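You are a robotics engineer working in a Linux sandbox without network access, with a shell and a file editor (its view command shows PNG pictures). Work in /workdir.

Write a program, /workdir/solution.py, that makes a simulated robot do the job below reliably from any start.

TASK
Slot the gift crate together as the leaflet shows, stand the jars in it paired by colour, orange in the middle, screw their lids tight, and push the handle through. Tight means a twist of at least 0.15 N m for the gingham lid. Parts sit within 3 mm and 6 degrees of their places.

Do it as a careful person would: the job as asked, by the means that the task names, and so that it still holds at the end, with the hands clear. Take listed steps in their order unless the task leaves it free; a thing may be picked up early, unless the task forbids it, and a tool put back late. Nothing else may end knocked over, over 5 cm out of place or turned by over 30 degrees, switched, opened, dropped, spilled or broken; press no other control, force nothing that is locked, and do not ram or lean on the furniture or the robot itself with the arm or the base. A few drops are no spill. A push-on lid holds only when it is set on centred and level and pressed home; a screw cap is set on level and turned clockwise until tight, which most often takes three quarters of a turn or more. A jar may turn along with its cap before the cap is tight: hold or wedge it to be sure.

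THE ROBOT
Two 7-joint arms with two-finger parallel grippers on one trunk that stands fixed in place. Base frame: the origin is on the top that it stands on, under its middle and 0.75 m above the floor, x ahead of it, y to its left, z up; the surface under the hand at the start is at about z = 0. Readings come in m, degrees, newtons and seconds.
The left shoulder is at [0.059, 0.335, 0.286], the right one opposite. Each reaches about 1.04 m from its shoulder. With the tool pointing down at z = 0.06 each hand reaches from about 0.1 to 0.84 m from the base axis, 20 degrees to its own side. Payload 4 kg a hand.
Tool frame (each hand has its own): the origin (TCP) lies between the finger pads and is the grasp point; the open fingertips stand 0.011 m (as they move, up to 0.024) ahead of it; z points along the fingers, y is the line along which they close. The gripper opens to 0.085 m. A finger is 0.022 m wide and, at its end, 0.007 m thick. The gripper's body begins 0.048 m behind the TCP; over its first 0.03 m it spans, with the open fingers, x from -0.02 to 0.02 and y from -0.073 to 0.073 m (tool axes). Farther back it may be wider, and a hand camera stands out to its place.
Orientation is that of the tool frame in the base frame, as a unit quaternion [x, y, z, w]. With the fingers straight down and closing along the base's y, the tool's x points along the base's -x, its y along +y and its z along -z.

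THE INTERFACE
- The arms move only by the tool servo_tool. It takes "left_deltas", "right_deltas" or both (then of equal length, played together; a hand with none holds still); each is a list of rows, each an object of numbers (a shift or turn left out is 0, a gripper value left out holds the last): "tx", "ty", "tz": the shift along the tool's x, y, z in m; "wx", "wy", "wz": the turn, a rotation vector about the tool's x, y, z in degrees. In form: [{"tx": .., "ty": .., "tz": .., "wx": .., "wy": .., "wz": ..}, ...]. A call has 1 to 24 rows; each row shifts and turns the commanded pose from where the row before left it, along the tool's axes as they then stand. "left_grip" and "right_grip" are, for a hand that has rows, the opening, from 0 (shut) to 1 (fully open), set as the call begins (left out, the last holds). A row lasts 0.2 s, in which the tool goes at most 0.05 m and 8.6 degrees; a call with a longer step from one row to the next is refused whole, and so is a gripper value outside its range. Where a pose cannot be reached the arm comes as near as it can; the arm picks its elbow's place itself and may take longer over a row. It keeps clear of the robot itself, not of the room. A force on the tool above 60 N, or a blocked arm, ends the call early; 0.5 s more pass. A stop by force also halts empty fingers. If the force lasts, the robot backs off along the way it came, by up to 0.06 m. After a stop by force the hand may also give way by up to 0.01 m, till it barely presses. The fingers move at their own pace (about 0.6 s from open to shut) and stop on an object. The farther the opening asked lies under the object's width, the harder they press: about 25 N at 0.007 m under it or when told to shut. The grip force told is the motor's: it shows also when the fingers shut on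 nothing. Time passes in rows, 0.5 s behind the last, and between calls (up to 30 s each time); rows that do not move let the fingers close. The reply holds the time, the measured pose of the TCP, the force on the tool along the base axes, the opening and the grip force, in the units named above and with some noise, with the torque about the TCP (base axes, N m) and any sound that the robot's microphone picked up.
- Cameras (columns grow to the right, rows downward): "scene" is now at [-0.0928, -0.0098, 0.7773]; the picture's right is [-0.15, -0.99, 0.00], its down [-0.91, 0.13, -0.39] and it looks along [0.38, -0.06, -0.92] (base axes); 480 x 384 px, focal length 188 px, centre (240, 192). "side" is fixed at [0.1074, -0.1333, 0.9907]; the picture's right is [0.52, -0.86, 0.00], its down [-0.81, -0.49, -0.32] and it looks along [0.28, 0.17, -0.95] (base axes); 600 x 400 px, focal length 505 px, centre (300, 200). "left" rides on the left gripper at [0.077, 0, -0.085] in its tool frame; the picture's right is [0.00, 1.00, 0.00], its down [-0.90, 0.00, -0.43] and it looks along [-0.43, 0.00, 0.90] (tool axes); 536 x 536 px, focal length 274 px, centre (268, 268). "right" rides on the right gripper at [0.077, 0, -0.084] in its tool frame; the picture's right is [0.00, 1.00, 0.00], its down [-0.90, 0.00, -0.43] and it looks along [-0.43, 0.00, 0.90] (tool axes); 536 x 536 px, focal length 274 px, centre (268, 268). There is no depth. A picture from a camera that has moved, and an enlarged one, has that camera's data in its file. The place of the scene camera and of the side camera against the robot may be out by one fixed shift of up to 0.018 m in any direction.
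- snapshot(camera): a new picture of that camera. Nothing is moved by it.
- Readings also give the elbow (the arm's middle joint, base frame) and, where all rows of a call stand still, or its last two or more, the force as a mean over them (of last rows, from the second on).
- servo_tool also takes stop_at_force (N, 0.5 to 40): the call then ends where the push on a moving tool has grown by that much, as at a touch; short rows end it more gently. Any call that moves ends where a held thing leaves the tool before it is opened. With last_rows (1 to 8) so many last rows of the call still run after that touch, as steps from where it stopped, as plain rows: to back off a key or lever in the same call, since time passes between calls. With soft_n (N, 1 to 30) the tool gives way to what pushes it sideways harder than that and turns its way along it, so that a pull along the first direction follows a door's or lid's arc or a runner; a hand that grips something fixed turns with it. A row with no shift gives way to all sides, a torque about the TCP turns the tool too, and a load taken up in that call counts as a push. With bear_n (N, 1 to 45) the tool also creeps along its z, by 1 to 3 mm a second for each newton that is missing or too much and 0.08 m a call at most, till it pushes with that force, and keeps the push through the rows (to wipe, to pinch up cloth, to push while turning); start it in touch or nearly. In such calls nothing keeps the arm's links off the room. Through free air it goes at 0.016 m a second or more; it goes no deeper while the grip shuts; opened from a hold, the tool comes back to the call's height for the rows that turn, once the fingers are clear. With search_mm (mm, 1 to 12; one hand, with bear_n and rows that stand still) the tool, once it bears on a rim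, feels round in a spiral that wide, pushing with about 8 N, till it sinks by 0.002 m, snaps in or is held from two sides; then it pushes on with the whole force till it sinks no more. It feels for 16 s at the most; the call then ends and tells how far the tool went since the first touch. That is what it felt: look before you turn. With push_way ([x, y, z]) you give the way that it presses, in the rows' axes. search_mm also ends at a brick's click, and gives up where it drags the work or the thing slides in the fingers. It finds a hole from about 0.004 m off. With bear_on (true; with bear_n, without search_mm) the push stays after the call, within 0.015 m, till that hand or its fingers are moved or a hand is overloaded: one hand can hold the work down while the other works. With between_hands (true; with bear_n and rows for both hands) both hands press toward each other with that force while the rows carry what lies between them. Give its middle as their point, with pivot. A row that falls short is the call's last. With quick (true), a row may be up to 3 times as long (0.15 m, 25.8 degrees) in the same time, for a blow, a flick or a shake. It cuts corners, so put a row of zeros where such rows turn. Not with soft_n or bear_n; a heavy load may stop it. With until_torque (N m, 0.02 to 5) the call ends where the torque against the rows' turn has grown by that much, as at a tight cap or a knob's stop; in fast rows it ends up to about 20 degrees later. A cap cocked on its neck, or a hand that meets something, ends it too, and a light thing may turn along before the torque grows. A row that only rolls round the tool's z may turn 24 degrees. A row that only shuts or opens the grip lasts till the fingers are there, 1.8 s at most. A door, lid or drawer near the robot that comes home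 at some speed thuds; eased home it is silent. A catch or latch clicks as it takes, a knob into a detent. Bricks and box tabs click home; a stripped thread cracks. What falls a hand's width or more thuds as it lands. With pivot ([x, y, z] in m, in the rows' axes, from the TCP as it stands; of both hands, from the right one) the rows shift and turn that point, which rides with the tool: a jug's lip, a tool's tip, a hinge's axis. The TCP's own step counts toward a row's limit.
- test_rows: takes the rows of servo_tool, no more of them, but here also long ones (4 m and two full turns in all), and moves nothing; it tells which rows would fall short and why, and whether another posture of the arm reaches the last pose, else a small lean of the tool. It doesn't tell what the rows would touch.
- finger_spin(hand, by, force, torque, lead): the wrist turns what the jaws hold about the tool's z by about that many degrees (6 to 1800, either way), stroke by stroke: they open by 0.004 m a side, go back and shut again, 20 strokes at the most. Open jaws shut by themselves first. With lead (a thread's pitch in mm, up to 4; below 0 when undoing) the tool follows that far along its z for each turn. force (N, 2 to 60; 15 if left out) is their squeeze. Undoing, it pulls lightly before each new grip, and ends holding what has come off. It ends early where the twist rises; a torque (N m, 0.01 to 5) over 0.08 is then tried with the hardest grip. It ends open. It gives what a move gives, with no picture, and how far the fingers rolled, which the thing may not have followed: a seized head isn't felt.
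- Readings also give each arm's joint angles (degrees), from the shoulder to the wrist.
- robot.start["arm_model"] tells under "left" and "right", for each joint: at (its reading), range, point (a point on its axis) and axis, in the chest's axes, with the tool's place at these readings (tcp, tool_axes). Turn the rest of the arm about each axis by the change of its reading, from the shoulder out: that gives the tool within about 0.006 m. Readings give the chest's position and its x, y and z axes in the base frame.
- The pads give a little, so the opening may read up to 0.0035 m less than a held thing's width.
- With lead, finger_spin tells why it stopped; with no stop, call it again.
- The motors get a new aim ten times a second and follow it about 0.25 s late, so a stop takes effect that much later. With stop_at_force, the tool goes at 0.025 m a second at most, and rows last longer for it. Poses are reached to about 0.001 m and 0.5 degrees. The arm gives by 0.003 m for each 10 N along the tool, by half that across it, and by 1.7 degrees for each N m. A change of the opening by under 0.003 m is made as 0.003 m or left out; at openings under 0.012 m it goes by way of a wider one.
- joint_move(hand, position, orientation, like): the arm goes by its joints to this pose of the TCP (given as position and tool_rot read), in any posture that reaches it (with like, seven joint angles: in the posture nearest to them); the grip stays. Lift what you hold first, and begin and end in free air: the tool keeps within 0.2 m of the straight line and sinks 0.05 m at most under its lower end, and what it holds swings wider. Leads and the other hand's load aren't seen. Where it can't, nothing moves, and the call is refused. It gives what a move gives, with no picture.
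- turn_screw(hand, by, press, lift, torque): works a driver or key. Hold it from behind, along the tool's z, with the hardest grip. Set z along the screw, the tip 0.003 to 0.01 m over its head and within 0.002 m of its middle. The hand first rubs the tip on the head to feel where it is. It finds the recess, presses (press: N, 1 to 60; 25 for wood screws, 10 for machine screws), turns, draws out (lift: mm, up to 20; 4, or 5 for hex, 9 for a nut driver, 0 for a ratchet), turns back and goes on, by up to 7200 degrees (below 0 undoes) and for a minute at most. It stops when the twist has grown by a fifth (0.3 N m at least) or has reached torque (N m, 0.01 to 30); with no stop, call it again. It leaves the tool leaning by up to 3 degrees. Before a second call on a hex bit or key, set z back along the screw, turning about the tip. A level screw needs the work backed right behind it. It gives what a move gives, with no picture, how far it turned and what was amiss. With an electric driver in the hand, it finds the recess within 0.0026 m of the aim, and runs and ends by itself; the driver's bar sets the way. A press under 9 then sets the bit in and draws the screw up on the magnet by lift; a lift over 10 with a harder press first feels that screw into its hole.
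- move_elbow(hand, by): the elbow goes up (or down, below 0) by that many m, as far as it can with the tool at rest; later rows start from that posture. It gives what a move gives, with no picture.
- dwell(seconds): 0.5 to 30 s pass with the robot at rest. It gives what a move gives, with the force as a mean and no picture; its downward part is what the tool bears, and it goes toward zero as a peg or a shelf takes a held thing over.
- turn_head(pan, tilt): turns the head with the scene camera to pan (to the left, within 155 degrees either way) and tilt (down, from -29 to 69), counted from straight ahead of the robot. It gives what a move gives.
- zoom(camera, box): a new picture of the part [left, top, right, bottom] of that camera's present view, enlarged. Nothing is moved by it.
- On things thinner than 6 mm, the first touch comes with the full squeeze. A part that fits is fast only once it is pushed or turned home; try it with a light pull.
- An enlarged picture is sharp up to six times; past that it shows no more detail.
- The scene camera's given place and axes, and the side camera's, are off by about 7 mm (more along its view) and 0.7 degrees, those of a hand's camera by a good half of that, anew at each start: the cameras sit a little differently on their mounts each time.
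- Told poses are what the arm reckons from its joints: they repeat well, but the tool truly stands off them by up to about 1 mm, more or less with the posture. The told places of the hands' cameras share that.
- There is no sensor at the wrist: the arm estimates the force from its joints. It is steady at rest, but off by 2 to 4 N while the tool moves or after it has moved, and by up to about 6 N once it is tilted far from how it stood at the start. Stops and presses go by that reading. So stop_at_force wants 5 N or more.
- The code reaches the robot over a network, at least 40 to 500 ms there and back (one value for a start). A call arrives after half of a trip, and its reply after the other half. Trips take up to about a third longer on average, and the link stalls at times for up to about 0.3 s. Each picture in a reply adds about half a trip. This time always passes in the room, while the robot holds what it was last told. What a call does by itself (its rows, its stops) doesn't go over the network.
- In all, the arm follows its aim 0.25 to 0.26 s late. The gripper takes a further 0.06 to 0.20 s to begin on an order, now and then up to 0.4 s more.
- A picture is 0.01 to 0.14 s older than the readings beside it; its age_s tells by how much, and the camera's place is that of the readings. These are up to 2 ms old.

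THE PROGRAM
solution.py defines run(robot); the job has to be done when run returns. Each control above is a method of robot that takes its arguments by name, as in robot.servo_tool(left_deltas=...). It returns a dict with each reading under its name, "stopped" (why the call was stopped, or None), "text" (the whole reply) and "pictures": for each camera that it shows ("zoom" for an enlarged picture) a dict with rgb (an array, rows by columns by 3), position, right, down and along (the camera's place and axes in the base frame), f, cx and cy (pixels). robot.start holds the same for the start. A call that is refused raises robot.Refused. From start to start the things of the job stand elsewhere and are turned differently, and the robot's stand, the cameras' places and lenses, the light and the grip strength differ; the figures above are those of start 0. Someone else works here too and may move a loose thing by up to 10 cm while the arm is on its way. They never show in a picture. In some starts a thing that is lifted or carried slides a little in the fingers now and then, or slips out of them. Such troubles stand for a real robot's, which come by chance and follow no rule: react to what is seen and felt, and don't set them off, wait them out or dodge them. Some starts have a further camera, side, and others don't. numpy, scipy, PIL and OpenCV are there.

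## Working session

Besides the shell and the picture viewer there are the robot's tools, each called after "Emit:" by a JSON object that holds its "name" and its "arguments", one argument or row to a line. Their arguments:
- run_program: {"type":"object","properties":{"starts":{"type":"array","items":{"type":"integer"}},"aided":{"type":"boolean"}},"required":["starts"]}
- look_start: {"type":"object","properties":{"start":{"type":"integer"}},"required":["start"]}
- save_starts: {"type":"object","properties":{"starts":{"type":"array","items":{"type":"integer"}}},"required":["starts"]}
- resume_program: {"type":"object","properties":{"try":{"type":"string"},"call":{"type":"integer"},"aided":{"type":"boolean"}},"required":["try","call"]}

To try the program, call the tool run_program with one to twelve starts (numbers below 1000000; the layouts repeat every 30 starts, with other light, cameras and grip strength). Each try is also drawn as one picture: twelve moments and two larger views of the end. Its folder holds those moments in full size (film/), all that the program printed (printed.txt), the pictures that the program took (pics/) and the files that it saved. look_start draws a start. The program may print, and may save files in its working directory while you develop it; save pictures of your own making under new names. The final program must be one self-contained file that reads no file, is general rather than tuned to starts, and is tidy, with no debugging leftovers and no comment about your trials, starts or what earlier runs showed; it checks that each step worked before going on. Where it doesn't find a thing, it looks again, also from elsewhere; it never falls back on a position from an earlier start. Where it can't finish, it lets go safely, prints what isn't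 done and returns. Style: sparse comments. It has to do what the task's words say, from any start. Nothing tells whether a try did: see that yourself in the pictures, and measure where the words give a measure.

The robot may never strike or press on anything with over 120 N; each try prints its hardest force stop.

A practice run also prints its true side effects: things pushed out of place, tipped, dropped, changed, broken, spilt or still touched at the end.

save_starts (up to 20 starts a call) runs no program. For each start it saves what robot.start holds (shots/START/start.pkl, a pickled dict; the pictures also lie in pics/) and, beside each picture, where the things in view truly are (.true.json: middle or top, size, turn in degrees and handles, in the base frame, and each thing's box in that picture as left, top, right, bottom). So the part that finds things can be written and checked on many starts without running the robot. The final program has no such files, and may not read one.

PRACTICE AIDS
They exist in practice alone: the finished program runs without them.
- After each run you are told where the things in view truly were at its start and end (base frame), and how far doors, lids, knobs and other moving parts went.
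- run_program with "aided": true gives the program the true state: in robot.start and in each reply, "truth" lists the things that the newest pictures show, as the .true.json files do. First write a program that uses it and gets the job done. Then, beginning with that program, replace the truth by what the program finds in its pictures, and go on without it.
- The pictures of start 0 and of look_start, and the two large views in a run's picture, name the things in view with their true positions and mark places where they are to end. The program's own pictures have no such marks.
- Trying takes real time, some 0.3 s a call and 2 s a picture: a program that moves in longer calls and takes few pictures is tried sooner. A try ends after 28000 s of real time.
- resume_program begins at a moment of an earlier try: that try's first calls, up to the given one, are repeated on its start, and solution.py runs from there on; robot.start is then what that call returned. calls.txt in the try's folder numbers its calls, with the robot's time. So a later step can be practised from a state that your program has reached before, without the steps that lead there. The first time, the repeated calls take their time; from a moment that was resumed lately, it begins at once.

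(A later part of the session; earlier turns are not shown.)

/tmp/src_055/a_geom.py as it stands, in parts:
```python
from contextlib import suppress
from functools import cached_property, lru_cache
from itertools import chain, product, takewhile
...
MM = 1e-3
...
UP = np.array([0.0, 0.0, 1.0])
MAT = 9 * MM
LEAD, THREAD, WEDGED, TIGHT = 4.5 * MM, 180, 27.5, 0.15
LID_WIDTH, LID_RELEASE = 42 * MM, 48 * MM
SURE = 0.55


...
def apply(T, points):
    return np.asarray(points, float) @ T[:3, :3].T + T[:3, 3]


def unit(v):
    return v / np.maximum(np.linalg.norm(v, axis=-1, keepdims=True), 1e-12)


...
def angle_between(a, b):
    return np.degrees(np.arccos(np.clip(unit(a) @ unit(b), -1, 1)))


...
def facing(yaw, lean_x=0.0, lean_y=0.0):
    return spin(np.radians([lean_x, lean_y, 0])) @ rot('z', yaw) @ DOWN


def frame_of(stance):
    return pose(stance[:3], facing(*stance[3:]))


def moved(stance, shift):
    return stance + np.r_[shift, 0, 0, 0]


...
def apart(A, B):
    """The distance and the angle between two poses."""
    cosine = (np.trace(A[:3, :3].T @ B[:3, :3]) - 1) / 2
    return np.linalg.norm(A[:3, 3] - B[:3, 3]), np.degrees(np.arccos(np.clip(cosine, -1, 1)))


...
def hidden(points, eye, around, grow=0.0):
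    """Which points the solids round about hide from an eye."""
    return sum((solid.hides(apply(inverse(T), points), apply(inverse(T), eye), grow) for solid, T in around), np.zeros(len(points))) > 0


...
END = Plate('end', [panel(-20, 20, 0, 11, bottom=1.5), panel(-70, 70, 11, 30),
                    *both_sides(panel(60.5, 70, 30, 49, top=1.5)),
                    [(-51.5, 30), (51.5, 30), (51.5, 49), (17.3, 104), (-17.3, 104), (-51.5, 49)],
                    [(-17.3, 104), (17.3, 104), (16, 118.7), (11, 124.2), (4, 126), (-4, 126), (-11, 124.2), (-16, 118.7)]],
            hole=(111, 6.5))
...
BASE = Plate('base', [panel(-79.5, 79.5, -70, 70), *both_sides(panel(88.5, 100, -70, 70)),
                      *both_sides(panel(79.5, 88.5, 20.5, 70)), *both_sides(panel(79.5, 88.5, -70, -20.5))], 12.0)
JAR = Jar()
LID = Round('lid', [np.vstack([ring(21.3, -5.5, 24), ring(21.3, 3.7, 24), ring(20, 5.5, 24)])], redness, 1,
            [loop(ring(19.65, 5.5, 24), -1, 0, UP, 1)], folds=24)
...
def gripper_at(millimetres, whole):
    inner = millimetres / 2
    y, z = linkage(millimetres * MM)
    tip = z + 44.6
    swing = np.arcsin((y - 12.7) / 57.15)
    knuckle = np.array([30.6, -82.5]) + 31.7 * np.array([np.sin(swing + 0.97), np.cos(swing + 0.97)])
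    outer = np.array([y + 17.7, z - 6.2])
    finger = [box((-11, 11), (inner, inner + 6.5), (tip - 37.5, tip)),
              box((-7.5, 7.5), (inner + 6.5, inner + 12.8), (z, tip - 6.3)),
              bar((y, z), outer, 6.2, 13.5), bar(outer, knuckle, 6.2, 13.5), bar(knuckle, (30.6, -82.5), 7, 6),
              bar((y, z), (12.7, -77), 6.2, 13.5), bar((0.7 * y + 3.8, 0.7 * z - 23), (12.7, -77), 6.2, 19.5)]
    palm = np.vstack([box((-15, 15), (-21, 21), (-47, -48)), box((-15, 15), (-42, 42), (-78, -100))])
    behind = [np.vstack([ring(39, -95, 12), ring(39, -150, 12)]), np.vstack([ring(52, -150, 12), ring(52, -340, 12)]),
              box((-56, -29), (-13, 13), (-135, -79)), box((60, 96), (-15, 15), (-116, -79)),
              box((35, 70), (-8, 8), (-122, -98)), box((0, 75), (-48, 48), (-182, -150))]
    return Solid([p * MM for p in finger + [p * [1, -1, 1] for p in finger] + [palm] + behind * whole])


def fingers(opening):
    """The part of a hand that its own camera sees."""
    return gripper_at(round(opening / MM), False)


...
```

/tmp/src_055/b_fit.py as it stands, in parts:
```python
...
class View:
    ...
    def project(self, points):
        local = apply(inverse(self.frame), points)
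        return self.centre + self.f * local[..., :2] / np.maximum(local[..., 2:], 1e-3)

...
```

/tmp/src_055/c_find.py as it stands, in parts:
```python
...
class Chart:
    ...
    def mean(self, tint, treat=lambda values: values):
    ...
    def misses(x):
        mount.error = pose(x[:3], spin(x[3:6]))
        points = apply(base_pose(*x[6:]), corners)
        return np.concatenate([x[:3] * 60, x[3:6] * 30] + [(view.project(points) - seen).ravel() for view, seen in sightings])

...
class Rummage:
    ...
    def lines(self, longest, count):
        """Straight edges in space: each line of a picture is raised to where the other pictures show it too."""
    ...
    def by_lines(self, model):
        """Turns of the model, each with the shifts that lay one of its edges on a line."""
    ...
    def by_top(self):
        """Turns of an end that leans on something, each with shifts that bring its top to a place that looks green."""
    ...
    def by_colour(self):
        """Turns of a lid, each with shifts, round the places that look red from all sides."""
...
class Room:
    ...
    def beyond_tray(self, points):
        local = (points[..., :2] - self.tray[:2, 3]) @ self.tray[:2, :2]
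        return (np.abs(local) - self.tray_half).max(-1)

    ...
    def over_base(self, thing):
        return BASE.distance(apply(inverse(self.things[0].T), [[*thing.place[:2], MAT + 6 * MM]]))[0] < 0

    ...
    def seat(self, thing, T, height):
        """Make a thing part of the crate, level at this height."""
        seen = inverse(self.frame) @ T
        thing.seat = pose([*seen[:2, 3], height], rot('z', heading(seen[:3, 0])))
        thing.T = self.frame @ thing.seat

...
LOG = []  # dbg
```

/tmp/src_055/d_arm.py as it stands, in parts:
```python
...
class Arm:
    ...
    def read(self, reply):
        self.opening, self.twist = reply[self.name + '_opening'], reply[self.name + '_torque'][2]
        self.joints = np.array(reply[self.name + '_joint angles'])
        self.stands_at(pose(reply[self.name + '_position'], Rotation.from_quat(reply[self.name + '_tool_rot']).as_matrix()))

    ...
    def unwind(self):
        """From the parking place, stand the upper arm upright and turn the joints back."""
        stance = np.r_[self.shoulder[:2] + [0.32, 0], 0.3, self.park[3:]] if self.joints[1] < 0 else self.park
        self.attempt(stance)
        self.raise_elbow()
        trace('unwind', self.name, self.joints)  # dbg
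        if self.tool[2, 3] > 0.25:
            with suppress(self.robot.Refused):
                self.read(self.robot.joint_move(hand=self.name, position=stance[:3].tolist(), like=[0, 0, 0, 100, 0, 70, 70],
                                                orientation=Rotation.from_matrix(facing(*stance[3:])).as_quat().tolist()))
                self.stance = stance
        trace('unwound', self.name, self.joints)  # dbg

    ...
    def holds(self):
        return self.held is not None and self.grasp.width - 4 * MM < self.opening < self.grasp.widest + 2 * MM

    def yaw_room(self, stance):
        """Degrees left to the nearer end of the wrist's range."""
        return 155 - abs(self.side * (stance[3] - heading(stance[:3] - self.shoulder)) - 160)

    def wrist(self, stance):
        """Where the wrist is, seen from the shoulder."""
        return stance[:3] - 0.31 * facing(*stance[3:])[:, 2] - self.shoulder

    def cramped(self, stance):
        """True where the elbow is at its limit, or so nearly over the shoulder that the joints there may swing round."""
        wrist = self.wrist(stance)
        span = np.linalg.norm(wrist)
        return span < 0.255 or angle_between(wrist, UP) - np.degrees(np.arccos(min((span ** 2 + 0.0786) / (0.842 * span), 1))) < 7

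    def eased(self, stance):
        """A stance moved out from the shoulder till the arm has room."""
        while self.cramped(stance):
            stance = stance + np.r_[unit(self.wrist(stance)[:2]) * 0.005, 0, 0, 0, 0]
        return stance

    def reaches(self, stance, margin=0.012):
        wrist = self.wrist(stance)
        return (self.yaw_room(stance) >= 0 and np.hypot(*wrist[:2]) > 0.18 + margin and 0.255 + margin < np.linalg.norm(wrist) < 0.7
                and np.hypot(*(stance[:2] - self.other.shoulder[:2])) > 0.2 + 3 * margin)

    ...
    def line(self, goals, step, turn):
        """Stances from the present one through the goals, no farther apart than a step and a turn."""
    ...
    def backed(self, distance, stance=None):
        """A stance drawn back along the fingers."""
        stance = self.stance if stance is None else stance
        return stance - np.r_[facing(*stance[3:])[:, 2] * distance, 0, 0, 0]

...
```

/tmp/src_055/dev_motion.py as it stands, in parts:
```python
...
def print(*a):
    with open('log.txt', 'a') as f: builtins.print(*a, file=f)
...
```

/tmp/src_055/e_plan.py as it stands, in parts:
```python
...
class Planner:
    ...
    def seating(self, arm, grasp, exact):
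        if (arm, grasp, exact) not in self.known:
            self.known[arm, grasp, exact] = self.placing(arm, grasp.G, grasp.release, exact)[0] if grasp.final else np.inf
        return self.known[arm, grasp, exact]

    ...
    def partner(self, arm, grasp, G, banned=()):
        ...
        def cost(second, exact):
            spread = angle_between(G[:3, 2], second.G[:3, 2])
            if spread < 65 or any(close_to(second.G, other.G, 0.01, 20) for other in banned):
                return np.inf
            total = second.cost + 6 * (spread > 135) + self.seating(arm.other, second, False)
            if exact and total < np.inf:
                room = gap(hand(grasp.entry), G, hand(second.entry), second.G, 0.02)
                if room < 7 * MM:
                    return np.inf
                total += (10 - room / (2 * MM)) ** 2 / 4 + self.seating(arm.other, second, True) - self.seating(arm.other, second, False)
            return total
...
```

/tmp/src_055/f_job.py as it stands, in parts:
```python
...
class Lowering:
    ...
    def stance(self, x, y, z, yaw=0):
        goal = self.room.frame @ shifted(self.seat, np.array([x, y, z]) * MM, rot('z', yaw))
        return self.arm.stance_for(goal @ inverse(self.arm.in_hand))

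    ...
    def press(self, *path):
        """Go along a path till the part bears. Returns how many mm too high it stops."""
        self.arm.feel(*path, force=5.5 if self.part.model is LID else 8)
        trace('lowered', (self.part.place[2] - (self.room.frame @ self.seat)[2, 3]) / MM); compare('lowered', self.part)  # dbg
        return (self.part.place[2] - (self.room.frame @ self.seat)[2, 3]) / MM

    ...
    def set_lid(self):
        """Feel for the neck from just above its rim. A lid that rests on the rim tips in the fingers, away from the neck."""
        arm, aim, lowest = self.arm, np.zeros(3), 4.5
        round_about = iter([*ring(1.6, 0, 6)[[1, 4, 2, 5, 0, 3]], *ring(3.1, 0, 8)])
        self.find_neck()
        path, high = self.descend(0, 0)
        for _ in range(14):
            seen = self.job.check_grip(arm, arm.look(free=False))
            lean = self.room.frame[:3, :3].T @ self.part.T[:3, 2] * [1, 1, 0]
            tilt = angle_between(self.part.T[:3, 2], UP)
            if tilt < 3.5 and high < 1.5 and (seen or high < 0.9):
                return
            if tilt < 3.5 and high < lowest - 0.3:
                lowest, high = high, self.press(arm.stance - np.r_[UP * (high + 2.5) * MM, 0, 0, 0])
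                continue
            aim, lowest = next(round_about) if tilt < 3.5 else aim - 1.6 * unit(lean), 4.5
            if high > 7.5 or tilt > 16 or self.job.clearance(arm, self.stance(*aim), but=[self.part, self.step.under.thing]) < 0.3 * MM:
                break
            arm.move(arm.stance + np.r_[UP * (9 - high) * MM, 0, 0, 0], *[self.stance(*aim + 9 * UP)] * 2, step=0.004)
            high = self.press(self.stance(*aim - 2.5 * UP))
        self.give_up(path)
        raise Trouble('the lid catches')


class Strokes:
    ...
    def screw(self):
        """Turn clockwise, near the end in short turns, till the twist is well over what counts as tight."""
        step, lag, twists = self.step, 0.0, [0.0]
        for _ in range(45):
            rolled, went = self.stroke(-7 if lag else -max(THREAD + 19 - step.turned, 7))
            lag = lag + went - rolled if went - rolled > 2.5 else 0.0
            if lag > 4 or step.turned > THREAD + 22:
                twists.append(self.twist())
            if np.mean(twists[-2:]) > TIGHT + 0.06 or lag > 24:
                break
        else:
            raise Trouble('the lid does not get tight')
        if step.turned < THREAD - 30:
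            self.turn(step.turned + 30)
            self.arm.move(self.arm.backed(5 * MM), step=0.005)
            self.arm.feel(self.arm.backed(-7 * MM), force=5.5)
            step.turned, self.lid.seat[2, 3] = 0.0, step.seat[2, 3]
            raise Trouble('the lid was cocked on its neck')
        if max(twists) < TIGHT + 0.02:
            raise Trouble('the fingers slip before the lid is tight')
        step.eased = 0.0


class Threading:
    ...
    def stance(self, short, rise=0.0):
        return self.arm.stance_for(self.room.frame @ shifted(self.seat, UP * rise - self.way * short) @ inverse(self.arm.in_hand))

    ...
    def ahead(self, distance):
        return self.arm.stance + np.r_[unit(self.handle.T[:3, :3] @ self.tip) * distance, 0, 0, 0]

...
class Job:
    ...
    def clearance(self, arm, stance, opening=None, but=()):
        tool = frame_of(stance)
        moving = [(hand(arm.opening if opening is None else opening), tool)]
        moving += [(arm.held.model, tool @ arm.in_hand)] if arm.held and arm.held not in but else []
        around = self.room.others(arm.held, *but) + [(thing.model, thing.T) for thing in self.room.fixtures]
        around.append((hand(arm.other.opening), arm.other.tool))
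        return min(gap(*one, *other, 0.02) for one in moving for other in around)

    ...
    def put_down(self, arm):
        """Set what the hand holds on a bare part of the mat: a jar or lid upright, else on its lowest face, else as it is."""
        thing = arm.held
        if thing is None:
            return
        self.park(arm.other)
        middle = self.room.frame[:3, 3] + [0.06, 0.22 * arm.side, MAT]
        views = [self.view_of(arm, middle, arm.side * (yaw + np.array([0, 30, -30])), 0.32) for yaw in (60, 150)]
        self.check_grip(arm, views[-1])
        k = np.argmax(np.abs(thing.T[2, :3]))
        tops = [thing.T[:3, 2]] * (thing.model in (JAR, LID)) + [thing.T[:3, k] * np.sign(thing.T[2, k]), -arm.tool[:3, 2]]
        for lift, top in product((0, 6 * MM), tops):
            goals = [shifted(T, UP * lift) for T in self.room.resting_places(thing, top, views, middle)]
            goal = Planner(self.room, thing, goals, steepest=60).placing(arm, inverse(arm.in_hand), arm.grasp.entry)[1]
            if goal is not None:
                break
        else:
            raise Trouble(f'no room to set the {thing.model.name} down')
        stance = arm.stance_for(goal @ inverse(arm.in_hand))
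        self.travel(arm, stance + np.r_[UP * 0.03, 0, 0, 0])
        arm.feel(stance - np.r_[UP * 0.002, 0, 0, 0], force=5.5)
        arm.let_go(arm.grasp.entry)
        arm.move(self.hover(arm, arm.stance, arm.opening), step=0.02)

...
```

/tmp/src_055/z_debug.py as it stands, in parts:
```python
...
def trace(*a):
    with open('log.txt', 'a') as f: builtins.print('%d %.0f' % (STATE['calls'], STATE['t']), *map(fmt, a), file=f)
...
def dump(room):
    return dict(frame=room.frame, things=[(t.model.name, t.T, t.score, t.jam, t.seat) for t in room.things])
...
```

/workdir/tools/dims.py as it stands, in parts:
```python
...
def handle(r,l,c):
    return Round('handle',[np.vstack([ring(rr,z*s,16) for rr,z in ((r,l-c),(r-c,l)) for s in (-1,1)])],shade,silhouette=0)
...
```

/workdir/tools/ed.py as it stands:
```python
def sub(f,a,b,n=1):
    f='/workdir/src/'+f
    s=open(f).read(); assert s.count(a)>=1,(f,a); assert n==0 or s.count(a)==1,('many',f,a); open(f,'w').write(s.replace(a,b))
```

```bash
cd /workdir && sed -n 325,362p runs/040_start147/log.txt | cut -c1-100; grep -n "^5[45][0-9] " runs/040_start147/calls.txt | head -30 | tr '\n' ';'
```

```text
505 994 placed 0.70 lid [367.8  56.2  71.7] y-14.68 tilt 0.1
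505 994 spans left ((85 124) (265 268))
505 994 spans right ((-258 -237) (-96 -78))
507 997 crate 0.8261 [341.    0.5   0.1] y0.24
507 997 lid on 0.70 lid [367.7  56.3  71.7] y-14.56 tilt 0.5
512 1005 stroke -35 -35.5 34.98 0.0412 twist -0.01
512 1005 stroke lid [367.7  56.3  73. ] y-50.06 tilt 0.0
517 1013 stroke -35 -34 68.98 0.0412 twist 0.03
517 1013 stroke lid [367.7  56.3  72.6] y-84.06 tilt 0.0
522 1021 stroke -35 -35.5 104.5 0.0412 twist 0.1
522 1021 stroke lid [367.7  56.3  72.2] y-119.56 tilt 0.0
527 1029 stroke -35 -34 138.5 0.0416 twist -0.03
527 1029 stroke lid [367.7  56.3  71.7] y-153.56 tilt 0.0
532 1037 stroke -35 -35.5 174 0.0412 twist -0.02
532 1037 stroke lid [367.7  56.3  71.3] y170.94 tilt 0.0
537 1045 stroke -25.02 -24.51 198.5 0.0416 twist 0.17
537 1045 stroke lid [367.7  56.3  71.2] y146.43 tilt 0.0
539 1047 stroke -7 -6.5 205 0.0416 twist 0.09
539 1047 stroke lid [367.7  56.3  71.2] y139.93 tilt 0.0
540 1048 twist 0.17
546 1057 stroke -7 -3.5 208.5 0.0416 twist 0.03
546 1057 stroke lid [367.7  56.3  71.2] y136.43 tilt 0.0
547 1058 twist 0.06
550 1062 stroke -7 -0.5 209 0.0424 twist 0.1
550 1062 stroke lid [367.7  56.3  71.2] y135.93 tilt 0.0
551 1064 twist 0.2
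554 1067 stroke -7 -0.5 209.5 0.042 twist 0.04
554 1067 stroke lid [367.7  56.3  71.2] y135.43 tilt 0.0
555 1068 twist 0.18
558 1071 stroke -7 1 208.5 0.0412 twist -0.05
558 1071 stroke lid [367.7  56.3  71.2] y136.43 tilt 0.0
559 1073 twist 0.02
562 1077 stroke 28 29 179.5 0.0412 twist -0.1
562 1077 stroke lid [367.7  56.3  71.2] y165.43 tilt 0.0
565 1080 crate 0.6782 [340.8   0.6   0.3] y-0.19
565 1080 lid on 0.72 lid [368.2  55.4  69.9] y164.92 tilt 0.2
565 1080 jar skew -0.1 (-0.06671 1.5) -1.84
565 1080 skewed jar [368.2  55.4  47.1] y-0.25 tilt 0.1
540:540 1048.5 s servo_tool;541:541 1050.3 s servo_tool;542:542 1051.6 s servo_tool;543:543 1053.3 s servo_tool;544:544 1055.2 s servo_tool;545:545 1056.7 s servo_tool;546:546 1056.9 s snapshot;547:547 1058.4 s servo_tool;548:548 1060.4 s servo_tool;549:549 1061.9 s servo_tool;550:550 1062.2 s snapshot;551:551 1063.6 s servo_tool;552:552 1065.2 s servo_tool;553:553 1066.7 s servo_tool;554:554 1066.9 s snapshot;555:555 1068.4 s servo_tool;556:556 1069.7 s servo_tool;557:557 1071.2 s servo_tool;558:558 1071.5 s snapshot;559:559 1072.9 s servo_tool;
```

```bash
cd /workdir && cat > solution.py <<'E'
import numpy as np
def run(robot):
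    side = min(('left', 'right'), key=lambda n: robot.start[n + '_position'][2])
    key = side + '_deltas'
    def tz(r): return r[side + '_torque'][2]
    def show(tag, v): print(tag, 'mean %.3f sd %.3f' % (np.mean(v), np.std(v)), np.round(v, 2).tolist())
    def readings(tag):
        show(tag + ' rows2', [tz(robot.servo_tool(**{key: [{}] * 2})) for _ in range(8)])
        show(tag + ' rows12', [tz(robot.servo_tool(**{key: [{}] * 12})) for _ in range(4)])
        show(tag + ' dwell', [tz(robot.dwell(seconds=2)) for _ in range(4)])
    print(side, robot.start[side + '_opening'], robot.start[side + '_gripper_force'], robot.start['text'][:900])
    for k in range(3):
        readings('shut')
        robot.servo_tool(**{key: [{}] * 3, side + '_grip': 0.048 / 0.085})
        readings('open')
        robot.servo_tool(**{key: [dict(wz=-3.5)] * 2 + [{}] * 2})
        robot.servo_tool(**{key: [{}] * 3, side + '_grip': 0})
        r = robot.servo_tool(**{key: [dict(wz=3.5)] * 2 + [{}] * 2})
        print('after stroke', tz(r), r[side + '_gripper_force'])
E
```

```text
(no output)
```

Emit:
{"name": "resume_program", "arguments": {
  "try": "040_start147",
  "call": 553
}}

```text
start 147: the program ran to its end; ended at 1279 s after 108 calls; force stops 0; side effects: gc lid5 is still touched; picture: runs/056_start147/film.png
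truly, at the start (base frame, m): crate end middle [0.348, 0.22, 0.072], turned -90.0 degrees; crate side middle [0.515, 0.27, 0.028], turned -90.0 degrees; short divider middle [0.215, 0.156, 0.02], turned -33.0 degrees; crate end middle [0.292, 0.22, 0.072], turned -90.0 degrees; crate side middle [0.463, 0.27, 0.028], turned -90.0 degrees; short divider middle [0.564, -0.093, 0.015], turned -86.0 degrees; long divider middle [0.408, 0.27, 0.024], turned -90.0 degrees; little cherry jam jar middle [0.513, -0.17, 0.035], turned -90.0 degrees; little cherry jam jar middle [0.437, -0.25, 0.035], turned -90.0 degrees; little apricot jam jar middle [0.532, -0.248, 0.035], turned -13.0 degrees; little apricot jam jar middle [0.437, -0.33, 0.035], turned -90.0 degrees; little grape jam jar middle [0.513, -0.33, 0.035], turned -90.0 degrees; little grape jam jar middle [0.437, -0.17, 0.035], turned -90.0 degrees; crate handle middle [0.515, 0.0, 0.023], turned 0.0 degrees; gingham lid middle [0.361, -0.17, 0.015], turned -90.0 degrees; gingham lid middle [0.178, -0.156, 0.006], turned 111.0 degrees
truly, at the end (base frame, m): crate end middle [0.34, -0.085, 0.073], turned 179.0 degrees; crate side middle [0.284, 0.0, 0.04], turned -91.0 degrees; short divider middle [0.339, 0.026, 0.037], turned -5.0 degrees; crate end middle [0.342, 0.084, 0.074], turned 179.0 degrees; crate side middle [0.397, -0.001, 0.04], turned -91.0 degrees; short divider middle [0.342, -0.029, 0.036], turned 180.0 degrees; long divider middle [0.34, -0.001, 0.036], turned 93.0 degrees; little cherry jam jar middle [0.311, 0.056, 0.047], turned 0.0 degrees; little cherry jam jar middle [0.368, 0.054, 0.047], turned -122.0 degrees; little apricot jam jar middle [0.369, -0.003, 0.047], turned 88.0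 degrees; little apricot jam jar middle [0.313, 0.0, 0.047], turned 3.0 degrees; little grape jam jar middle [0.37, -0.057, 0.047], turned -1.0 degrees; little grape jam jar middle [0.313, -0.056, 0.047], turned -91.0 degrees; crate handle middle [0.515, 0.0, 0.023], turned 0.0 degrees; gingham lid middle [0.361, -0.17, 0.015], turned -90.0 degrees; gingham lid middle [0.178, -0.156, 0.006], turned 111.0 degrees
left 0.042 25.3 time_s: 1066.7
left_position: [0.367, 0.0555, 0.0926]
left_tool_rot: [0.773, -0.635, 0.0, -0.001]
left_force: [-0.5, 0.3, 0.7]
left_mean force: [-0.7, 0.41, 1.07]
left_torque: [0.1, 0.13, 0.04]
left_opening: 0.042
left_gripper_force: 25.3
left_joint angles: [49.7, 30.9, 11.2, 110.8, -8.9, 39.2, 45.7]
left_elbow: [0.205, 0.1678, 0.646]
right_position: [0.4691, -0.4291, 0.3312]
right_tool_rot: [0.818, 0.575, 0.0, 0.001]
right_force: [0.2, 0.1, 1.1]
right_mean force: [0.18, 0.08, 1.17]
right_torque: [0.01, 0.0, -0.15]
right_opening: 0.0484
right_gripper_force: 0.2
right_joint angles: [-20.7, 15.6, -9.4, 83.9, 2.6, 80.6, 81.4]
right_elbow: [0.1631, -0.3751, 0.6908]
left joints allow a turn about the tool's z of: [200.0, -270.0]
chest position: [0.0001, 0.0001, 0.2857]
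chest axes: [[1.0, 0.0, 0.0], [0.0, 1.0, 0.0], [0.0, 0.0, 1.0]]
head pan, tilt: [-7.4, 60.6]
shut rows2 mean -0.009 sd 0.008 [0.0, 0.0, 0.0, -0.01, -0.01, -0.01, -0.02, -0.02]
shut rows12 mean -0.018 sd 0.004 [-0.02, -0.01, -0.02, -0.02]
shut dwell mean -0.025 sd 0.009 [-0.02, -0.02, -0.02, -0.04]
open rows2 mean -0.131 sd 0.003 [-0.13, -0.13, -0.13, -0.13, -0.13, -0.13, -0.14, -0.13]
open rows12 mean -0.130 sd 0.000 [-0.13, -0.13, -0.13, -0.13]
open dwell mean -0.125 sd 0.005 [-0.13, -0.12, -0.12, -0.13]
after stroke 0.49 23.2
shut rows2 mean 0.306 sd 0.035 [0.38, 0.34, 0.31, 0.3, 0.29, 0.28, 0.28, 0.27]
shut rows12 mean 0.263 sd 0.008 [0.26, 0.27, 0.27, 0.25]
shut dwell mean 0.247 sd 0.008 [0.26, 0.24, 0.25, 0.24]
open rows2 mean 0.117 sd 0.004 [0.12, 0.11, 0.12, 0.11, 0.12, 0.12, 0.12, 0.12]
open rows12 mean 0.120 sd 0.000 [0.12, 0.12, 0.12, 0.12]
open dwell mean 0.115 sd 0.005 [0.11, 0.12, 0.11, 0.12]
after stroke 0.31 26.0
shut rows2 mean 0.274 sd 0.005 [0.28, 0.27, 0.27, 0.27, 0.28, 0.27, 0.27, 0.28]
shut rows12 mean 0.273 sd 0.004 [0.27, 0.28, 0.27, 0.27]
shut dwell mean 0.270 sd 0.000 [0.27, 0.27, 0.27, 0.27]
open rows2 mean 0.084 sd 0.005 [0.09, 0.09, 0.08, 0.08, 0.08, 0.08, 0.09, 0.08]
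open rows12 mean 0.090 sd 0.000 [0.09, 0.09, 0.09, 0.09]
open dwell mean 0.085 sd 0.005 [0.08, 0.09, 0.09, 0.08]
after stroke 0.1 25.4
```

```bash
cd /workdir && cat > tools/e1.py <<'E'
from ed import sub
sub('f_job.py', "if np.mean(twists[-2:]) > TIGHT + 0.06 or lag > 24:", "if twists[-1] > TIGHT and np.mean(twists[-2:]) > TIGHT + 0.06 or lag > 24:")
sub('f_job.py', "self.press(arm.stance - np.r_[UP * (high + 2.5) * MM, 0, 0, 0])", "self.press(moved(arm.stance, -UP * (high + 2.5) * MM))")
sub('f_job.py', "arm.stance + np.r_[UP * (9 - high) * MM, 0, 0, 0]", "moved(arm.stance, UP * (9 - high) * MM)")
sub('f_job.py', "self.arm.stance + np.r_[unit(self.handle.T[:3, :3] @ self.tip) * distance, 0, 0, 0]", "moved(self.arm.stance, unit(self.handle.T[:3, :3] @ self.tip) * distance)")
sub('f_job.py', "stance + np.r_[UP * 0.03, 0, 0, 0]", "moved(stance, UP * 0.03)")
sub('f_job.py', "stance - np.r_[UP * 0.002, 0, 0, 0]", "moved(stance, -UP * 2 * MM)")
sub('d_arm.py', "stance - np.r_[facing(*stance[3:])[:, 2] * distance, 0, 0, 0]", "moved(stance, -facing(*stance[3:])[:, 2] * distance)")
sub('d_arm.py', "stance + np.r_[unit(self.wrist(stance)[:2]) * 0.005, 0, 0, 0, 0]", "moved(stance, unit(self.wrist(stance) * [1, 1, 0]) * 0.005)")
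sub('a_geom.py', """    swing = np.arcsin((y - 12.7) / 57.15)
    knuckle = np.array([30.6, -82.5]) + 31.7 * np.array([np.sin(swing + 0.97), np.cos(swing + 0.97)])
""", """    crank = np.arcsin((y - 12.7) / 57.15) + 0.97
    knuckle = np.array([30.6, -82.5]) + 31.7 * np.array([np.sin(crank), np.cos(crank)])
""")
sub('a_geom.py', """MAT = 9 * MM
LEAD, THREAD, WEDGED, TIGHT = 4.5 * MM, 180, 27.5, 0.15
LID_WIDTH, LID_RELEASE = 42 * MM, 48 * MM
SURE = 0.55
""", """MAT = 9 * MM                    # the top of the tray's mat
LEAD, THREAD = 4.5 * MM, 180    # a lid's travel for a turn, and the degrees till it is down
WEDGED = 27.5                   # degrees that a jar turns along in its cell
TIGHT = 0.15                    # N m
LID_WIDTH, LID_RELEASE = 42 * MM, 48 * MM
SURE = 0.55                     # the least score of a fit that counts as a find
""")
sub('a_geom.py', "from contextlib import suppress\n", '''"""Builds the gift crate, fills it with the jars, tightens their lids and threads the handle.

Parts are found by fitting their edges to the pictures of the hand cameras. Poses are 4 x 4 matrices in the base
frame, in metres; angles are in degrees."""
from contextlib import suppress
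''')
E
cd tools && python3 e1.py && cd .. && cat > tools/wrap.py <<'E'
import tokenize, io, glob, ast, sys
LIMIT=120
def breaks(text):
    """For each physical line: candidate breaks (col, depth, rank, indent col)."""
    out={}; stack=[]; prev=None
    for t in tokenize.generate_tokens(io.StringIO(text).readline):
        if t.type in (tokenize.NL,tokenize.NEWLINE,tokenize.INDENT,tokenize.DEDENT,tokenize.COMMENT): continue
        if stack and prev and prev.end[0]==t.start[0] and t.start[1]>prev.end[1]:
            rank=None
            if t.string in('for',): rank=0
            elif t.string in('if','else','or'): rank=1
            elif t.string=='and': rank=2
            elif prev.string==',': rank=3
            elif t.string in('+','-') and prev.string not in (',','=','*','in','for','if','else','and','or','>','<'): rank=4
            elif t.string in('*','@','/','&','|') and prev.string!=',': rank=5
            if rank is not None: out.setdefault(t.start[0],[]).append((t.start[1],len(stack),rank,stack[-1]))
        if t.type==tokenize.OP and t.string in '([{': stack.append(t.end[1])
        if t.type==tokenize.OP and t.string in ')]}': stack.pop()
        prev=t
    return out
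for f in sorted(glob.glob('/workdir/src/[a-y]_*.py')):
    text=open(f).read(); tree=ast.dump(ast.parse(text)); skip=set()
    while True:
        L=text.split('\n'); B=breaks(text)
        todo=[i for i,l in enumerate(L) if len(l)>LIMIT and not l.endswith('# dbg') and l not in skip]
        if not todo: break
        i=todo[0]; l=L[i]
        c=[b for b in B.get(i+1,[]) if b[0]<=LIMIT+1 and b[3]+len(l)-b[0]<=LIMIT and b[3]<=64 and b[0]-b[3]>8 and len(l)-b[0]>7]
        if not c: skip.add(l); print(f[-10:],i+1,l); continue
        b=min(c,key=lambda b:(b[1]*10+b[2],-b[0] if b[2]>=3 else abs(b[0]-b[3]-(len(l)-b[0]))))
        L[i:i+1]=[l[:b[0]].rstrip(),' '*b[3]+l[b[0]:]]; text='\n'.join(L)
    assert ast.dump(ast.parse(text))==tree
    if len(sys.argv)>1: open(f,'w').write(text)
E
rm -rf /tmp/src_pre && cp -r src /tmp/src_pre && python3 tools/wrap.py write
```

```text
/a_geom.py 322     """Clear glass. From above it shows by the top of the jam, from elsewhere also by the jam's outline and the labels."""
/c_find.py 47         """The best places and headings for an outline of this size; unless it has to be whole, its ends may be faint."""
/c_find.py 232         for (middle, way, view), axis, roll in product(self.lines(0.03 if model is JAR else 2 * model.reach, 12 if model is END else 24), axes, range(rolls)):
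/c_find.py 260                     cv2.fillConvexPoly(mask, cv2.convexHull(view.project(apply(thing.T, thing.model.corners)).astype(np.int32)), 0.1)
/c_find.py 271         for T, shifts in self.by_colour() if model is LID else chain(self.by_lines(model), self.by_top() if model is END else ()):
/c_find.py 396         """Measure a part that is thought to stand level at a seat. A lid's checks repeat, so a fit far from it counts less."""
/c_find.py 410         """Measure a lid that may have tipped or slid in the fingers. Its outline and their middle tell which check is which."""
/c_find.py 451         z = MAT * (self.beyond_tray(thing.place) < 0) + BASE.thickness * self.over_base(thing) + np.ptp(thing.model.corners[:, k]) / 2
/c_find.py 461         """Look for so many more things of this kind than the room holds. Returns the best fits, with some doubtful ones."""
c/d_arm.py 6     """One arm with its camera. A stance is the tool's x, y, z, its yaw (unwrapped) and its lean about the base's x and y."""
c/d_arm.py 51                                                 orientation=Rotation.from_matrix(facing(*stance[3:])).as_quat().tolist()))
c/d_arm.py 70         """True where the elbow is at its limit, or so nearly over the shoulder that the joints there may swing round."""
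c/d_arm.py 73         return span < 0.255 or angle_between(wrist, UP) - np.degrees(np.arccos(min((span ** 2 + 0.0786) / (0.842 * span), 1))) < 7
c/d_arm.py 129         """Go through the stances in straight lines; a repeated stance is a pause. Returns why it ended early, or None."""
c/d_arm.py 141                 nearest = min(line, key=lambda stance: np.hypot(*np.multiply(apart(frame_of(stance), self.tool), (1, MM))))
/e_plan.py 6     """The tool's pose G in a thing's frame, the width held, and the opening to come in with. A final one can seat the thing."""
/e_plan.py 213                 total += (10 - room / (2 * MM)) ** 2 / 4 + self.seating(arm.other, second, True) - self.seating(arm.other, second, False)
/e_plan.py 254         """An arm, where its shut fingers start, and the way that they push the thing: to the most room, a jar toward upright."""
c/f_job.py 6     """A part's seat in the crate's frame and the way there: offsets x, y, z in mm and a yaw. The first is for looking."""
c/f_job.py 87         """Feel for the neck from just above its rim. A lid that rests on the rim tips in the fingers, away from the neck."""
c/f_job.py 404         return arm.reaches(stance) and not arm.cramped(stance) and (not self.room or self.clearance(arm, stance) > margin)
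c/f_job.py 523         """The loose things that suit a step. One that is missing is looked for where it was lost, then all over the table."""
c/f_job.py 678             return (1 - hidden(points, eye, around).mean()) * abs(unit(eye - thing.place) @ arm.tool[:3, 1]) * min(free.yaw_room(stance) / 20, 1)
c/f_job.py 768         """Set what the hand holds on a bare part of the mat: a jar or lid upright, else on its lowest face, else as it is."""
c/f_job.py 777         tops = [thing.T[:3, 2]] * (thing.model in (JAR, LID)) + [thing.T[:3, k] * np.sign(thing.T[2, k]), -arm.tool[:3, 2]]
c/f_job.py 828         """Have a free hand find the crate again from high up. Now and then start afresh, and see what lies in the way."""
c/f_job.py 1018         """Look the crate over; a step whose part is not seen in its place counts as not done. Jars hide under their lids."""
```

```bash
cd /workdir && cat > tools/e1.py <<'E'
from ed import sub
sub('a_geom.py', "From above it shows by the top of the jam, from elsewhere also by the jam's outline and the labels.", "From above it shows by the jam's top, from elsewhere also by the jam's outline and the labels.")
sub('c_find.py', "The best places and headings for an outline of this size; unless it has to be whole, its ends may be faint.", "The best places and headings for an outline of this size; unless whole, its ends may be faint.")
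sub('c_find.py', """        for (middle, way, view), axis, roll in product(self.lines(0.03 if model is JAR else 2 * model.reach, 12 if model is END else 24), axes, range(rolls)):
""", """        lines = self.lines(0.03 if model is JAR else 2 * model.reach, 12 if model is END else 24)
        for (middle, way, view), axis, roll in product(lines, axes, range(rolls)):
""")
sub('c_find.py', """                    cv2.fillConvexPoly(mask, cv2.convexHull(view.project(apply(thing.T, thing.model.corners)).astype(np.int32)), 0.1)
""", """                    corners = view.project(apply(thing.T, thing.model.corners))
                    cv2.fillConvexPoly(mask, cv2.convexHull(corners.astype(np.int32)), 0.1)
""")
sub('c_find.py', """        for T, shifts in self.by_colour() if model is LID else chain(self.by_lines(model), self.by_top() if model is END else ()):
""", """        turns = self.by_colour() if model is LID else self.by_lines(model)
        for T, shifts in chain(turns, self.by_top() if model is END else ()):
""")
sub('c_find.py', "Measure a part that is thought to stand level at a seat. A lid's checks repeat, so a fit far from it counts less.", "Measure a part that should stand level at a seat. A lid's checks repeat, so a far fit counts less.")
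sub('c_find.py', "Measure a lid that may have tipped or slid in the fingers. Its outline and their middle tell which check is which.", "Measure a lid that may have tipped or slid. Its outline and the fingers' middle tell its checks apart.")
sub('c_find.py', """        z = MAT * (self.beyond_tray(thing.place) < 0) + BASE.thickness * self.over_base(thing) + np.ptp(thing.model.corners[:, k]) / 2
""", """        ground = MAT * (self.beyond_tray(thing.place) < 0) + BASE.thickness * self.over_base(thing)
        z = ground + np.ptp(thing.model.corners[:, k]) / 2
""")
sub('c_find.py', "Look for so many more things of this kind than the room holds. Returns the best fits, with some doubtful ones.", "Look for so many more things of this kind than the room holds. Returns the best fits, some doubtful.")
sub('d_arm.py', "One arm with its camera. A stance is the tool's x, y, z, its yaw (unwrapped) and its lean about the base's x and y.", "An arm and its camera. A stance is the tool's x, y, z, unwrapped yaw, and lean about the base's x and y.")
sub('d_arm.py', "True where the elbow is at its limit, or so nearly over the shoulder that the joints there may swing round.", "True where the elbow is at its limit, or so nearly over the shoulder that its joints may swing round.")
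sub('d_arm.py', """        return span < 0.255 or angle_between(wrist, UP) - np.degrees(np.arccos(min((span ** 2 + 0.0786) / (0.842 * span), 1))) < 7
""", """        upper_arm = np.degrees(np.arccos(min((span ** 2 + 0.0786) / (0.842 * span), 1)))
        return span < 0.255 or angle_between(wrist, UP) - upper_arm < 7
""")
sub('d_arm.py', "Go through the stances in straight lines; a repeated stance is a pause. Returns why it ended early, or None.", "Go through the stances in straight lines; a repeated one is a pause. Returns why it ended early, if so.")
sub('d_arm.py', """                nearest = min(line, key=lambda stance: np.hypot(*np.multiply(apart(frame_of(stance), self.tool), (1, MM))))
""", """                misses = np.array([apart(frame_of(stance), self.tool) for stance in line]) * (1, MM)
                nearest = line[np.argmin(np.hypot(*misses.T))]
""")
s=open('../src/d_arm.py').read()
a=s.index("            with suppress(self.robot.Refused):\n                self.read(self.robot.joint_move"); b=s.index("                self.stance = stance\n        trace('unwound'")
s=s[:a]+"""            orientation = Rotation.from_matrix(facing(*stance[3:])).as_quat().tolist()
            with suppress(self.robot.Refused):
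                self.read(self.robot.joint_move(hand=self.name, position=stance[:3].tolist(), orientation=orientation,
                                                like=[0, 0, 0, 100, 0, 70, 70]))
"""+s[b:]
open('../src/d_arm.py','w').write(s)
sub('e_plan.py', "The tool's pose G in a thing's frame, the width held, and the opening to come in with. A final one can seat the thing.", "The tool's pose G in a thing's frame, the width held and the openings. A final grasp can seat the thing.")
sub('e_plan.py', """                total += (10 - room / (2 * MM)) ** 2 / 4 + self.seating(arm.other, second, True) - self.seating(arm.other, second, False)
""", """                total = own + (10 - room / (2 * MM)) ** 2 / 4 + self.seating(arm.other, second, True)
""")
sub('e_plan.py', """            total = second.cost + 6 * (spread > 135) + self.seating(arm.other, second, False)
""", """            own = second.cost + 6 * (spread > 135)
            total = own + self.seating(arm.other, second, False)
""")
sub('e_plan.py', "An arm, where its shut fingers start, and the way that they push the thing: to the most room, a jar toward upright.", "An arm, where its shut fingers start and the way they push: toward the most room, a jar toward upright.")
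sub('f_job.py', "A part's seat in the crate's frame and the way there: offsets x, y, z in mm and a yaw. The first is for looking.", "A part's seat in the crate's frame and the way there: offsets in mm with a yaw, the first for looking.")
sub('f_job.py', "Feel for the neck from just above its rim. A lid that rests on the rim tips in the fingers, away from the neck.", "Feel for the neck from just above it. A lid that rests on the rim tips in the fingers, away from it.")
sub('f_job.py', """        return arm.reaches(stance) and not arm.cramped(stance) and (not self.room or self.clearance(arm, stance) > margin)
""", """        return (arm.reaches(stance) and not arm.cramped(stance)
                and (not self.room or self.clearance(arm, stance) > margin))
""")
sub('f_job.py', "The loose things that suit a step. One that is missing is looked for where it was lost, then all over the table.", "The loose things that suit a step. A missing one is looked for where it was lost, then everywhere.")
sub('f_job.py', """            return (1 - hidden(points, eye, around).mean()) * abs(unit(eye - thing.place) @ arm.tool[:3, 1]) * min(free.yaw_room(stance) / 20, 1)
""", """            square_on = abs(unit(eye - thing.place) @ arm.tool[:3, 1])
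            return (1 - hidden(points, eye, around).mean()) * square_on * min(free.yaw_room(stance) / 20, 1)
""")
sub('f_job.py', "Set what the hand holds on a bare part of the mat: a jar or lid upright, else on its lowest face, else as it is.", "Set the held thing on a bare part of the mat: upright, else on its lowest face, else as it is.")
sub('f_job.py', """        tops = [thing.T[:3, 2]] * (thing.model in (JAR, LID)) + [thing.T[:3, k] * np.sign(thing.T[2, k]), -arm.tool[:3, 2]]
""", """        tops = [thing.T[:3, 2]] if thing.model in (JAR, LID) else []
        tops += [thing.T[:3, k] * np.sign(thing.T[2, k]), -arm.tool[:3, 2]]
""")
sub('f_job.py', "Have a free hand find the crate again from high up. Now and then start afresh, and see what lies in the way.", "Have a free hand find the crate again from high up. Now and then set the part down and start afresh.")
sub('f_job.py', "Look the crate over; a step whose part is not seen in its place counts as not done. Jars hide under their lids.", "Look the crate over; a part that is not seen in its place counts as not done. Lids stand for their jars.")
E
cd tools && python3 e1.py && cd .. && python3 tools/wrap.py && python3 tools/build.py final && awk 'length>120' solution.py | wc -l && python3 - <<'E'
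import ast,re,collections
t=open('/workdir/solution.py').read(); tree=ast.parse(t)
words=collections.Counter(re.findall(r'\w+',t))
for n in ast.walk(tree):
    if isinstance(n,(ast.FunctionDef,ast.ClassDef)) and words[n.name]<2: print('unused',n.name)
    if isinstance(n,ast.FunctionDef):
        st={x.id for x in ast.walk(n) if isinstance(x,ast.Name) and isinstance(x.ctx,ast.Store)}|{a.arg for a in n.args.args}
        ld={x.id for x in ast.walk(n) if isinstance(x,ast.Name) and isinstance(x.ctx,ast.Load)}
        u=st-ld-{'_','self'}
        if u: print(n.name,u)
at=collections.defaultdict(set)
for n in ast.walk(tree):
    if isinstance(n,ast.Attribute): at[type(n.ctx).__name__].add(n.attr)
print(at['Store']-at['Load'])
for n in tree.body:
    if isinstance(n,ast.Assign):
        for x in ast.walk(n.targets[0]):
            if isinstance(x,ast.Name) and words[x.id]<2: print('const',x.id)
print(re.findall(r'trace|compare\(|dbg|LOG|looked|heard\(|drift\(',t))
E
```

```text
2782 lines
0
edges {'group'}
set()
['trace', 'looked']
```

```bash
cd /workdir && grep -n "trace\|looked" solution.py; grep -n "points, halves, sign, group = part" -A3 solution.py; grep -n "^import\|^from" solution.py; grep -n "# " solution.py | grep -v "# ---" ; sed -n '/^class Planner/,/^def cheapest/p' solution.py
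```

```text
101:    cosine = (np.trace(A[:3, :3].T @ B[:3, :3]) - 1) / 2
2265:        """The loose things that suit a step. A missing one is looked for where it was lost, then everywhere."""
804:            points, halves, sign, group = part.model.edges(view, T @ part.seat)
805-            seen = view.sees(points, [(other.model, T @ other.seat) for other in self.parts if other is not part])
806-            found.append((points[seen], halves[seen], sign[seen], np.full(seen.sum(), number)))
807-        return [np.concatenate(column) for column in zip(*found)]
5:from contextlib import suppress
6:from functools import cached_property, lru_cache
7:from itertools import chain, product, takewhile
9:import cv2
10:import numpy as np
11:from scipy.optimize import least_squares
12:from scipy.spatial import ConvexHull
13:from scipy.spatial.transform import Rotation
18:MAT = 9 * MM                    # the top of the tray's mat
19:LEAD, THREAD = 4.5 * MM, 180    # a lid's travel for a turn, and the degrees till it is down
20:WEDGED = 27.5                   # degrees that a jar turns along in its cell
21:TIGHT = 0.15                    # N m
23:SURE = 0.55                     # the least score of a fit that counts as a find
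1154:            # An upright jar's shoulder can pass for the foot of one that stands on its head.
1770:        # For a lid: degrees turned clockwise in all, and back again since it got tight.
2068:    # Moving about
2166:    # Looking round
2223:                # A part of a long plate can pass for a shorter one.
2294:    # Taking
2524:    # Putting in
2619:    # Lids
2684:    # Handle
2741:    # The end
class Planner:
    """Chooses arms and grasps for taking a thing and bringing it to one of its goal poses."""

    def __init__(self, room, thing, goals, views=(), failures=(), before=None, steepest=None):
        self.room, self.thing, self.goals, self.views, self.failures = room, thing, goals, views, failures
        self.obstacles = sorted((other for other in room.fixtures + room.things if other is not thing),
                                key=lambda other: gap(thing.model, thing.T, other.model, other.T, 0.03))
        self.before, self.known, self.steepest = before, {}, steepest or (24 if thing.model is JAR else 35)

    def effort(self, arm, tool, steepest=60):
        if angle_between(tool[:3, 2], -UP) > steepest:
            return np.inf
        stance = arm.stance_for(tool)
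        if not arm.reaches(stance, 0):
            return np.inf
        failed = sum(17 * close_to(where, tool, 0.012, 25) + 3 * close_to(where, tool, 0.05, 181)
                     for who, where in self.failures if who is arm)
        return ((angle_between(tool[:3, 2], -UP) / 14) ** 2 + 4 * max(0, 1 - arm.yaw_room(stance) / 30)
                + 15 * max(0, -arm.side * stance[1]) + 8 * (not arm.reaches(stance, 0.008)) + failed)

    def crowding(self, tool, *openings):
        key = (*(tool[:3].ravel() * 3000).round(), *openings)
            self.known[key] = 0.0
            for other in self.obstacles:
                room = min(gap(hand(opening), tool, other.model, other.T, 8 * MM) for opening in openings)
                self.known[key] += (4 - room / (2 * MM)) ** 2 if room > 0.3 * MM else np.inf
                if np.isinf(self.known[key]):
                    break

    def blindness(self, arm, goal, G):
        """A cost for setting a lid on where one of the crate's ends hides it from the hand's camera."""
        ends = [(END, other.T) for other in self.obstacles if other.model is END and self.thing.model is LID]
        return 10 * hidden(apply(goal, ring(0.01, 0.005, 6)), apply(goal @ G, arm.camera[:3, 3]), ends).mean()

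    def taking(self, arm, grasp, exact, steepest=60):
        tool = self.thing.T @ grasp.G
        cost = grasp.cost + self.effort(arm, tool, steepest)
        if self.before:
            cost += 6 * (arm is not self.before[0]) + 2 * (not close_to(tool, self.before[1], 1, 9))
        if exact and cost < np.inf:
            tips = box((-0.012, 0, 0.012), np.outer((-1, 1), grasp.entry / 2 + np.array([0, 0.004, 0.009])).ravel(),
                       [tip_reach(grasp.width) - 0.003])
            cost += self.crowding(tool, grasp.entry,
                                  grasp.width) + 40 * self.room.unswept(apply(tool, tips), self.views)
        return cost

    def placing(self, arm, G, opening, exact=True):
        """The cost of the best goal for a hand at G, and that goal."""
        best = np.inf, None
        for goal in self.goals:
            cost = self.effort(arm, goal @ G, self.steepest)
            if exact and cost < best[0]:
                cost += self.crowding(goal @ G, opening) + self.blindness(arm, goal, G)
            if cost < best[0]:
                best = cost, goal
        return best

    def seating(self, arm, grasp, exact):
        if (arm, grasp, exact) not in self.known:
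            self.known[arm, grasp, exact] = self.placing(arm, grasp.G, grasp.release,
                                                         exact)[0] if grasp.final else np.inf
        return self.known[arm, grasp, exact]

    def goal(self, arm):
        """The best goal for the thing as the hand now holds it, or None."""
        return self.placing(arm, inverse(arm.in_hand), arm.grasp.release)[1] if arm.grasp.final else None

    def partner(self, arm, grasp, G, banned=()):
        """The best grasp for the other hand to take over with, while this one holds the thing at G."""
        def cost(second, exact):
            spread = angle_between(G[:3, 2], second.G[:3, 2])
            if spread < 65 or any(close_to(second.G, other.G, 0.01, 20) for other in banned):
                return np.inf
            own = second.cost + 6 * (spread > 135)
            total = own + self.seating(arm.other, second, False)
            if exact and total < np.inf:
                room = gap(hand(grasp.entry), G, hand(second.entry), second.G, 0.02)
                if room < 7 * MM:
                    return np.inf
                total = own + (10 - room / (2 * MM)) ** 2 / 4 + self.seating(arm.other, second, True)
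            return total
        return cheapest([second for second in grasps(self.thing.model) if second.final and second.G[2, 2] < -0.9],
                        cost, 30)

    def choose(self, arms):
        """An arm and a grasp, or None: straight to the goal, else by a change of hands, else to set the thing down."""
        def direct(option, exact):
            cost = self.taking(*option, exact) if option[1].final else np.inf
            return cost + self.seating(*option, exact) if cost < np.inf else cost

        def handed(option, exact):
            cost = self.taking(*option, exact)
            return cost + self.partner(*option, option[1].G)[0] if exact and cost < np.inf else cost

        def anyhow(option, exact):
            return self.taking(*option, exact, 70) + 15 * (self.thing.model in (JAR, LID) and option[1].G[2, 2] > -0.6)

        def askew(option, exact):
            cost = anyhow(option, exact)
            return np.inf if exact and cost < np.inf and gap(hand(option[1].entry), option[1].G, model, np.eye(4),
                                                             MM) < 0 else cost

        model = self.thing.model
        tiers = [(direct, grasps(model), 200, 110)]
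        if self.room.threaded(self.thing):
            outer = apply(inverse(self.thing.T), self.room.frame[:3, 3] + UP * 0.12)[2]
            tips = [grasp for grasp in grasps(model) if grasp.final and grasp.G[2, 3] * outer < 0]
            tiers = [(direct, tips, 200, 110), (anyhow, tips, 50, np.inf)]
        else:
            if isinstance(model, Plate) or model is not HANDLE and self.thing.T[2, 2] < 0.7:
                tiers.append((handed, grasps(model), 25, 110))
            tiers += [(anyhow, grasps(model) + makeshifts(model), 50, np.inf), (askew, rolled(model), 30, np.inf)]
        for cost, choices, most, limit in tiers:
            total, option = cheapest(product(arms, choices), cost, most)
            if total < limit:
                return option
        return None

    def pushing(self, arms):
        """An arm, where its shut fingers start and the way they push: toward the most room, a jar toward upright."""
        def cost(option, exact):
            arm, tool, way = option
            total = self.effort(arm, tool) + 15 * (way @ thing.T[:3, 2]) * (thing.model is JAR) + 15
            if exact and total < np.inf:
                pushed = shifted(thing.T, way * 0.015 + UP * 0.004)
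                total += self.crowding(tool, 0) + self.crowding(shifted(tool, way * 0.015), 0)
                total -= sum(gap(thing.model, pushed, other.model, other.T, 0) for other in self.obstacles) / MM
            return total

        thing, options = self.thing, []
        skin = apply(thing.T, thing.model.skin)
        for depth, way, turn in product((0.012, 0.006), ring(1, 0, 16), range(0, 360, 90)):
            level = max(skin[:, 2].max() - depth, skin[:, 2].min() + 2 * MM)
            tool = pose([*skin[skin[:, 2] > level, :2].mean(0), level + tip_reach(0)], facing(heading(way) + turn))
            while gap(hand(0), tool, thing.model, thing.T, 3 * MM) < 3 * MM:
                tool = shifted(tool, -way * 2 * MM)
            options += [(arm, tool, way) for arm in arms]
        return cheapest(options, cost)[1]


def cheapest(options, cost, most=200):
```

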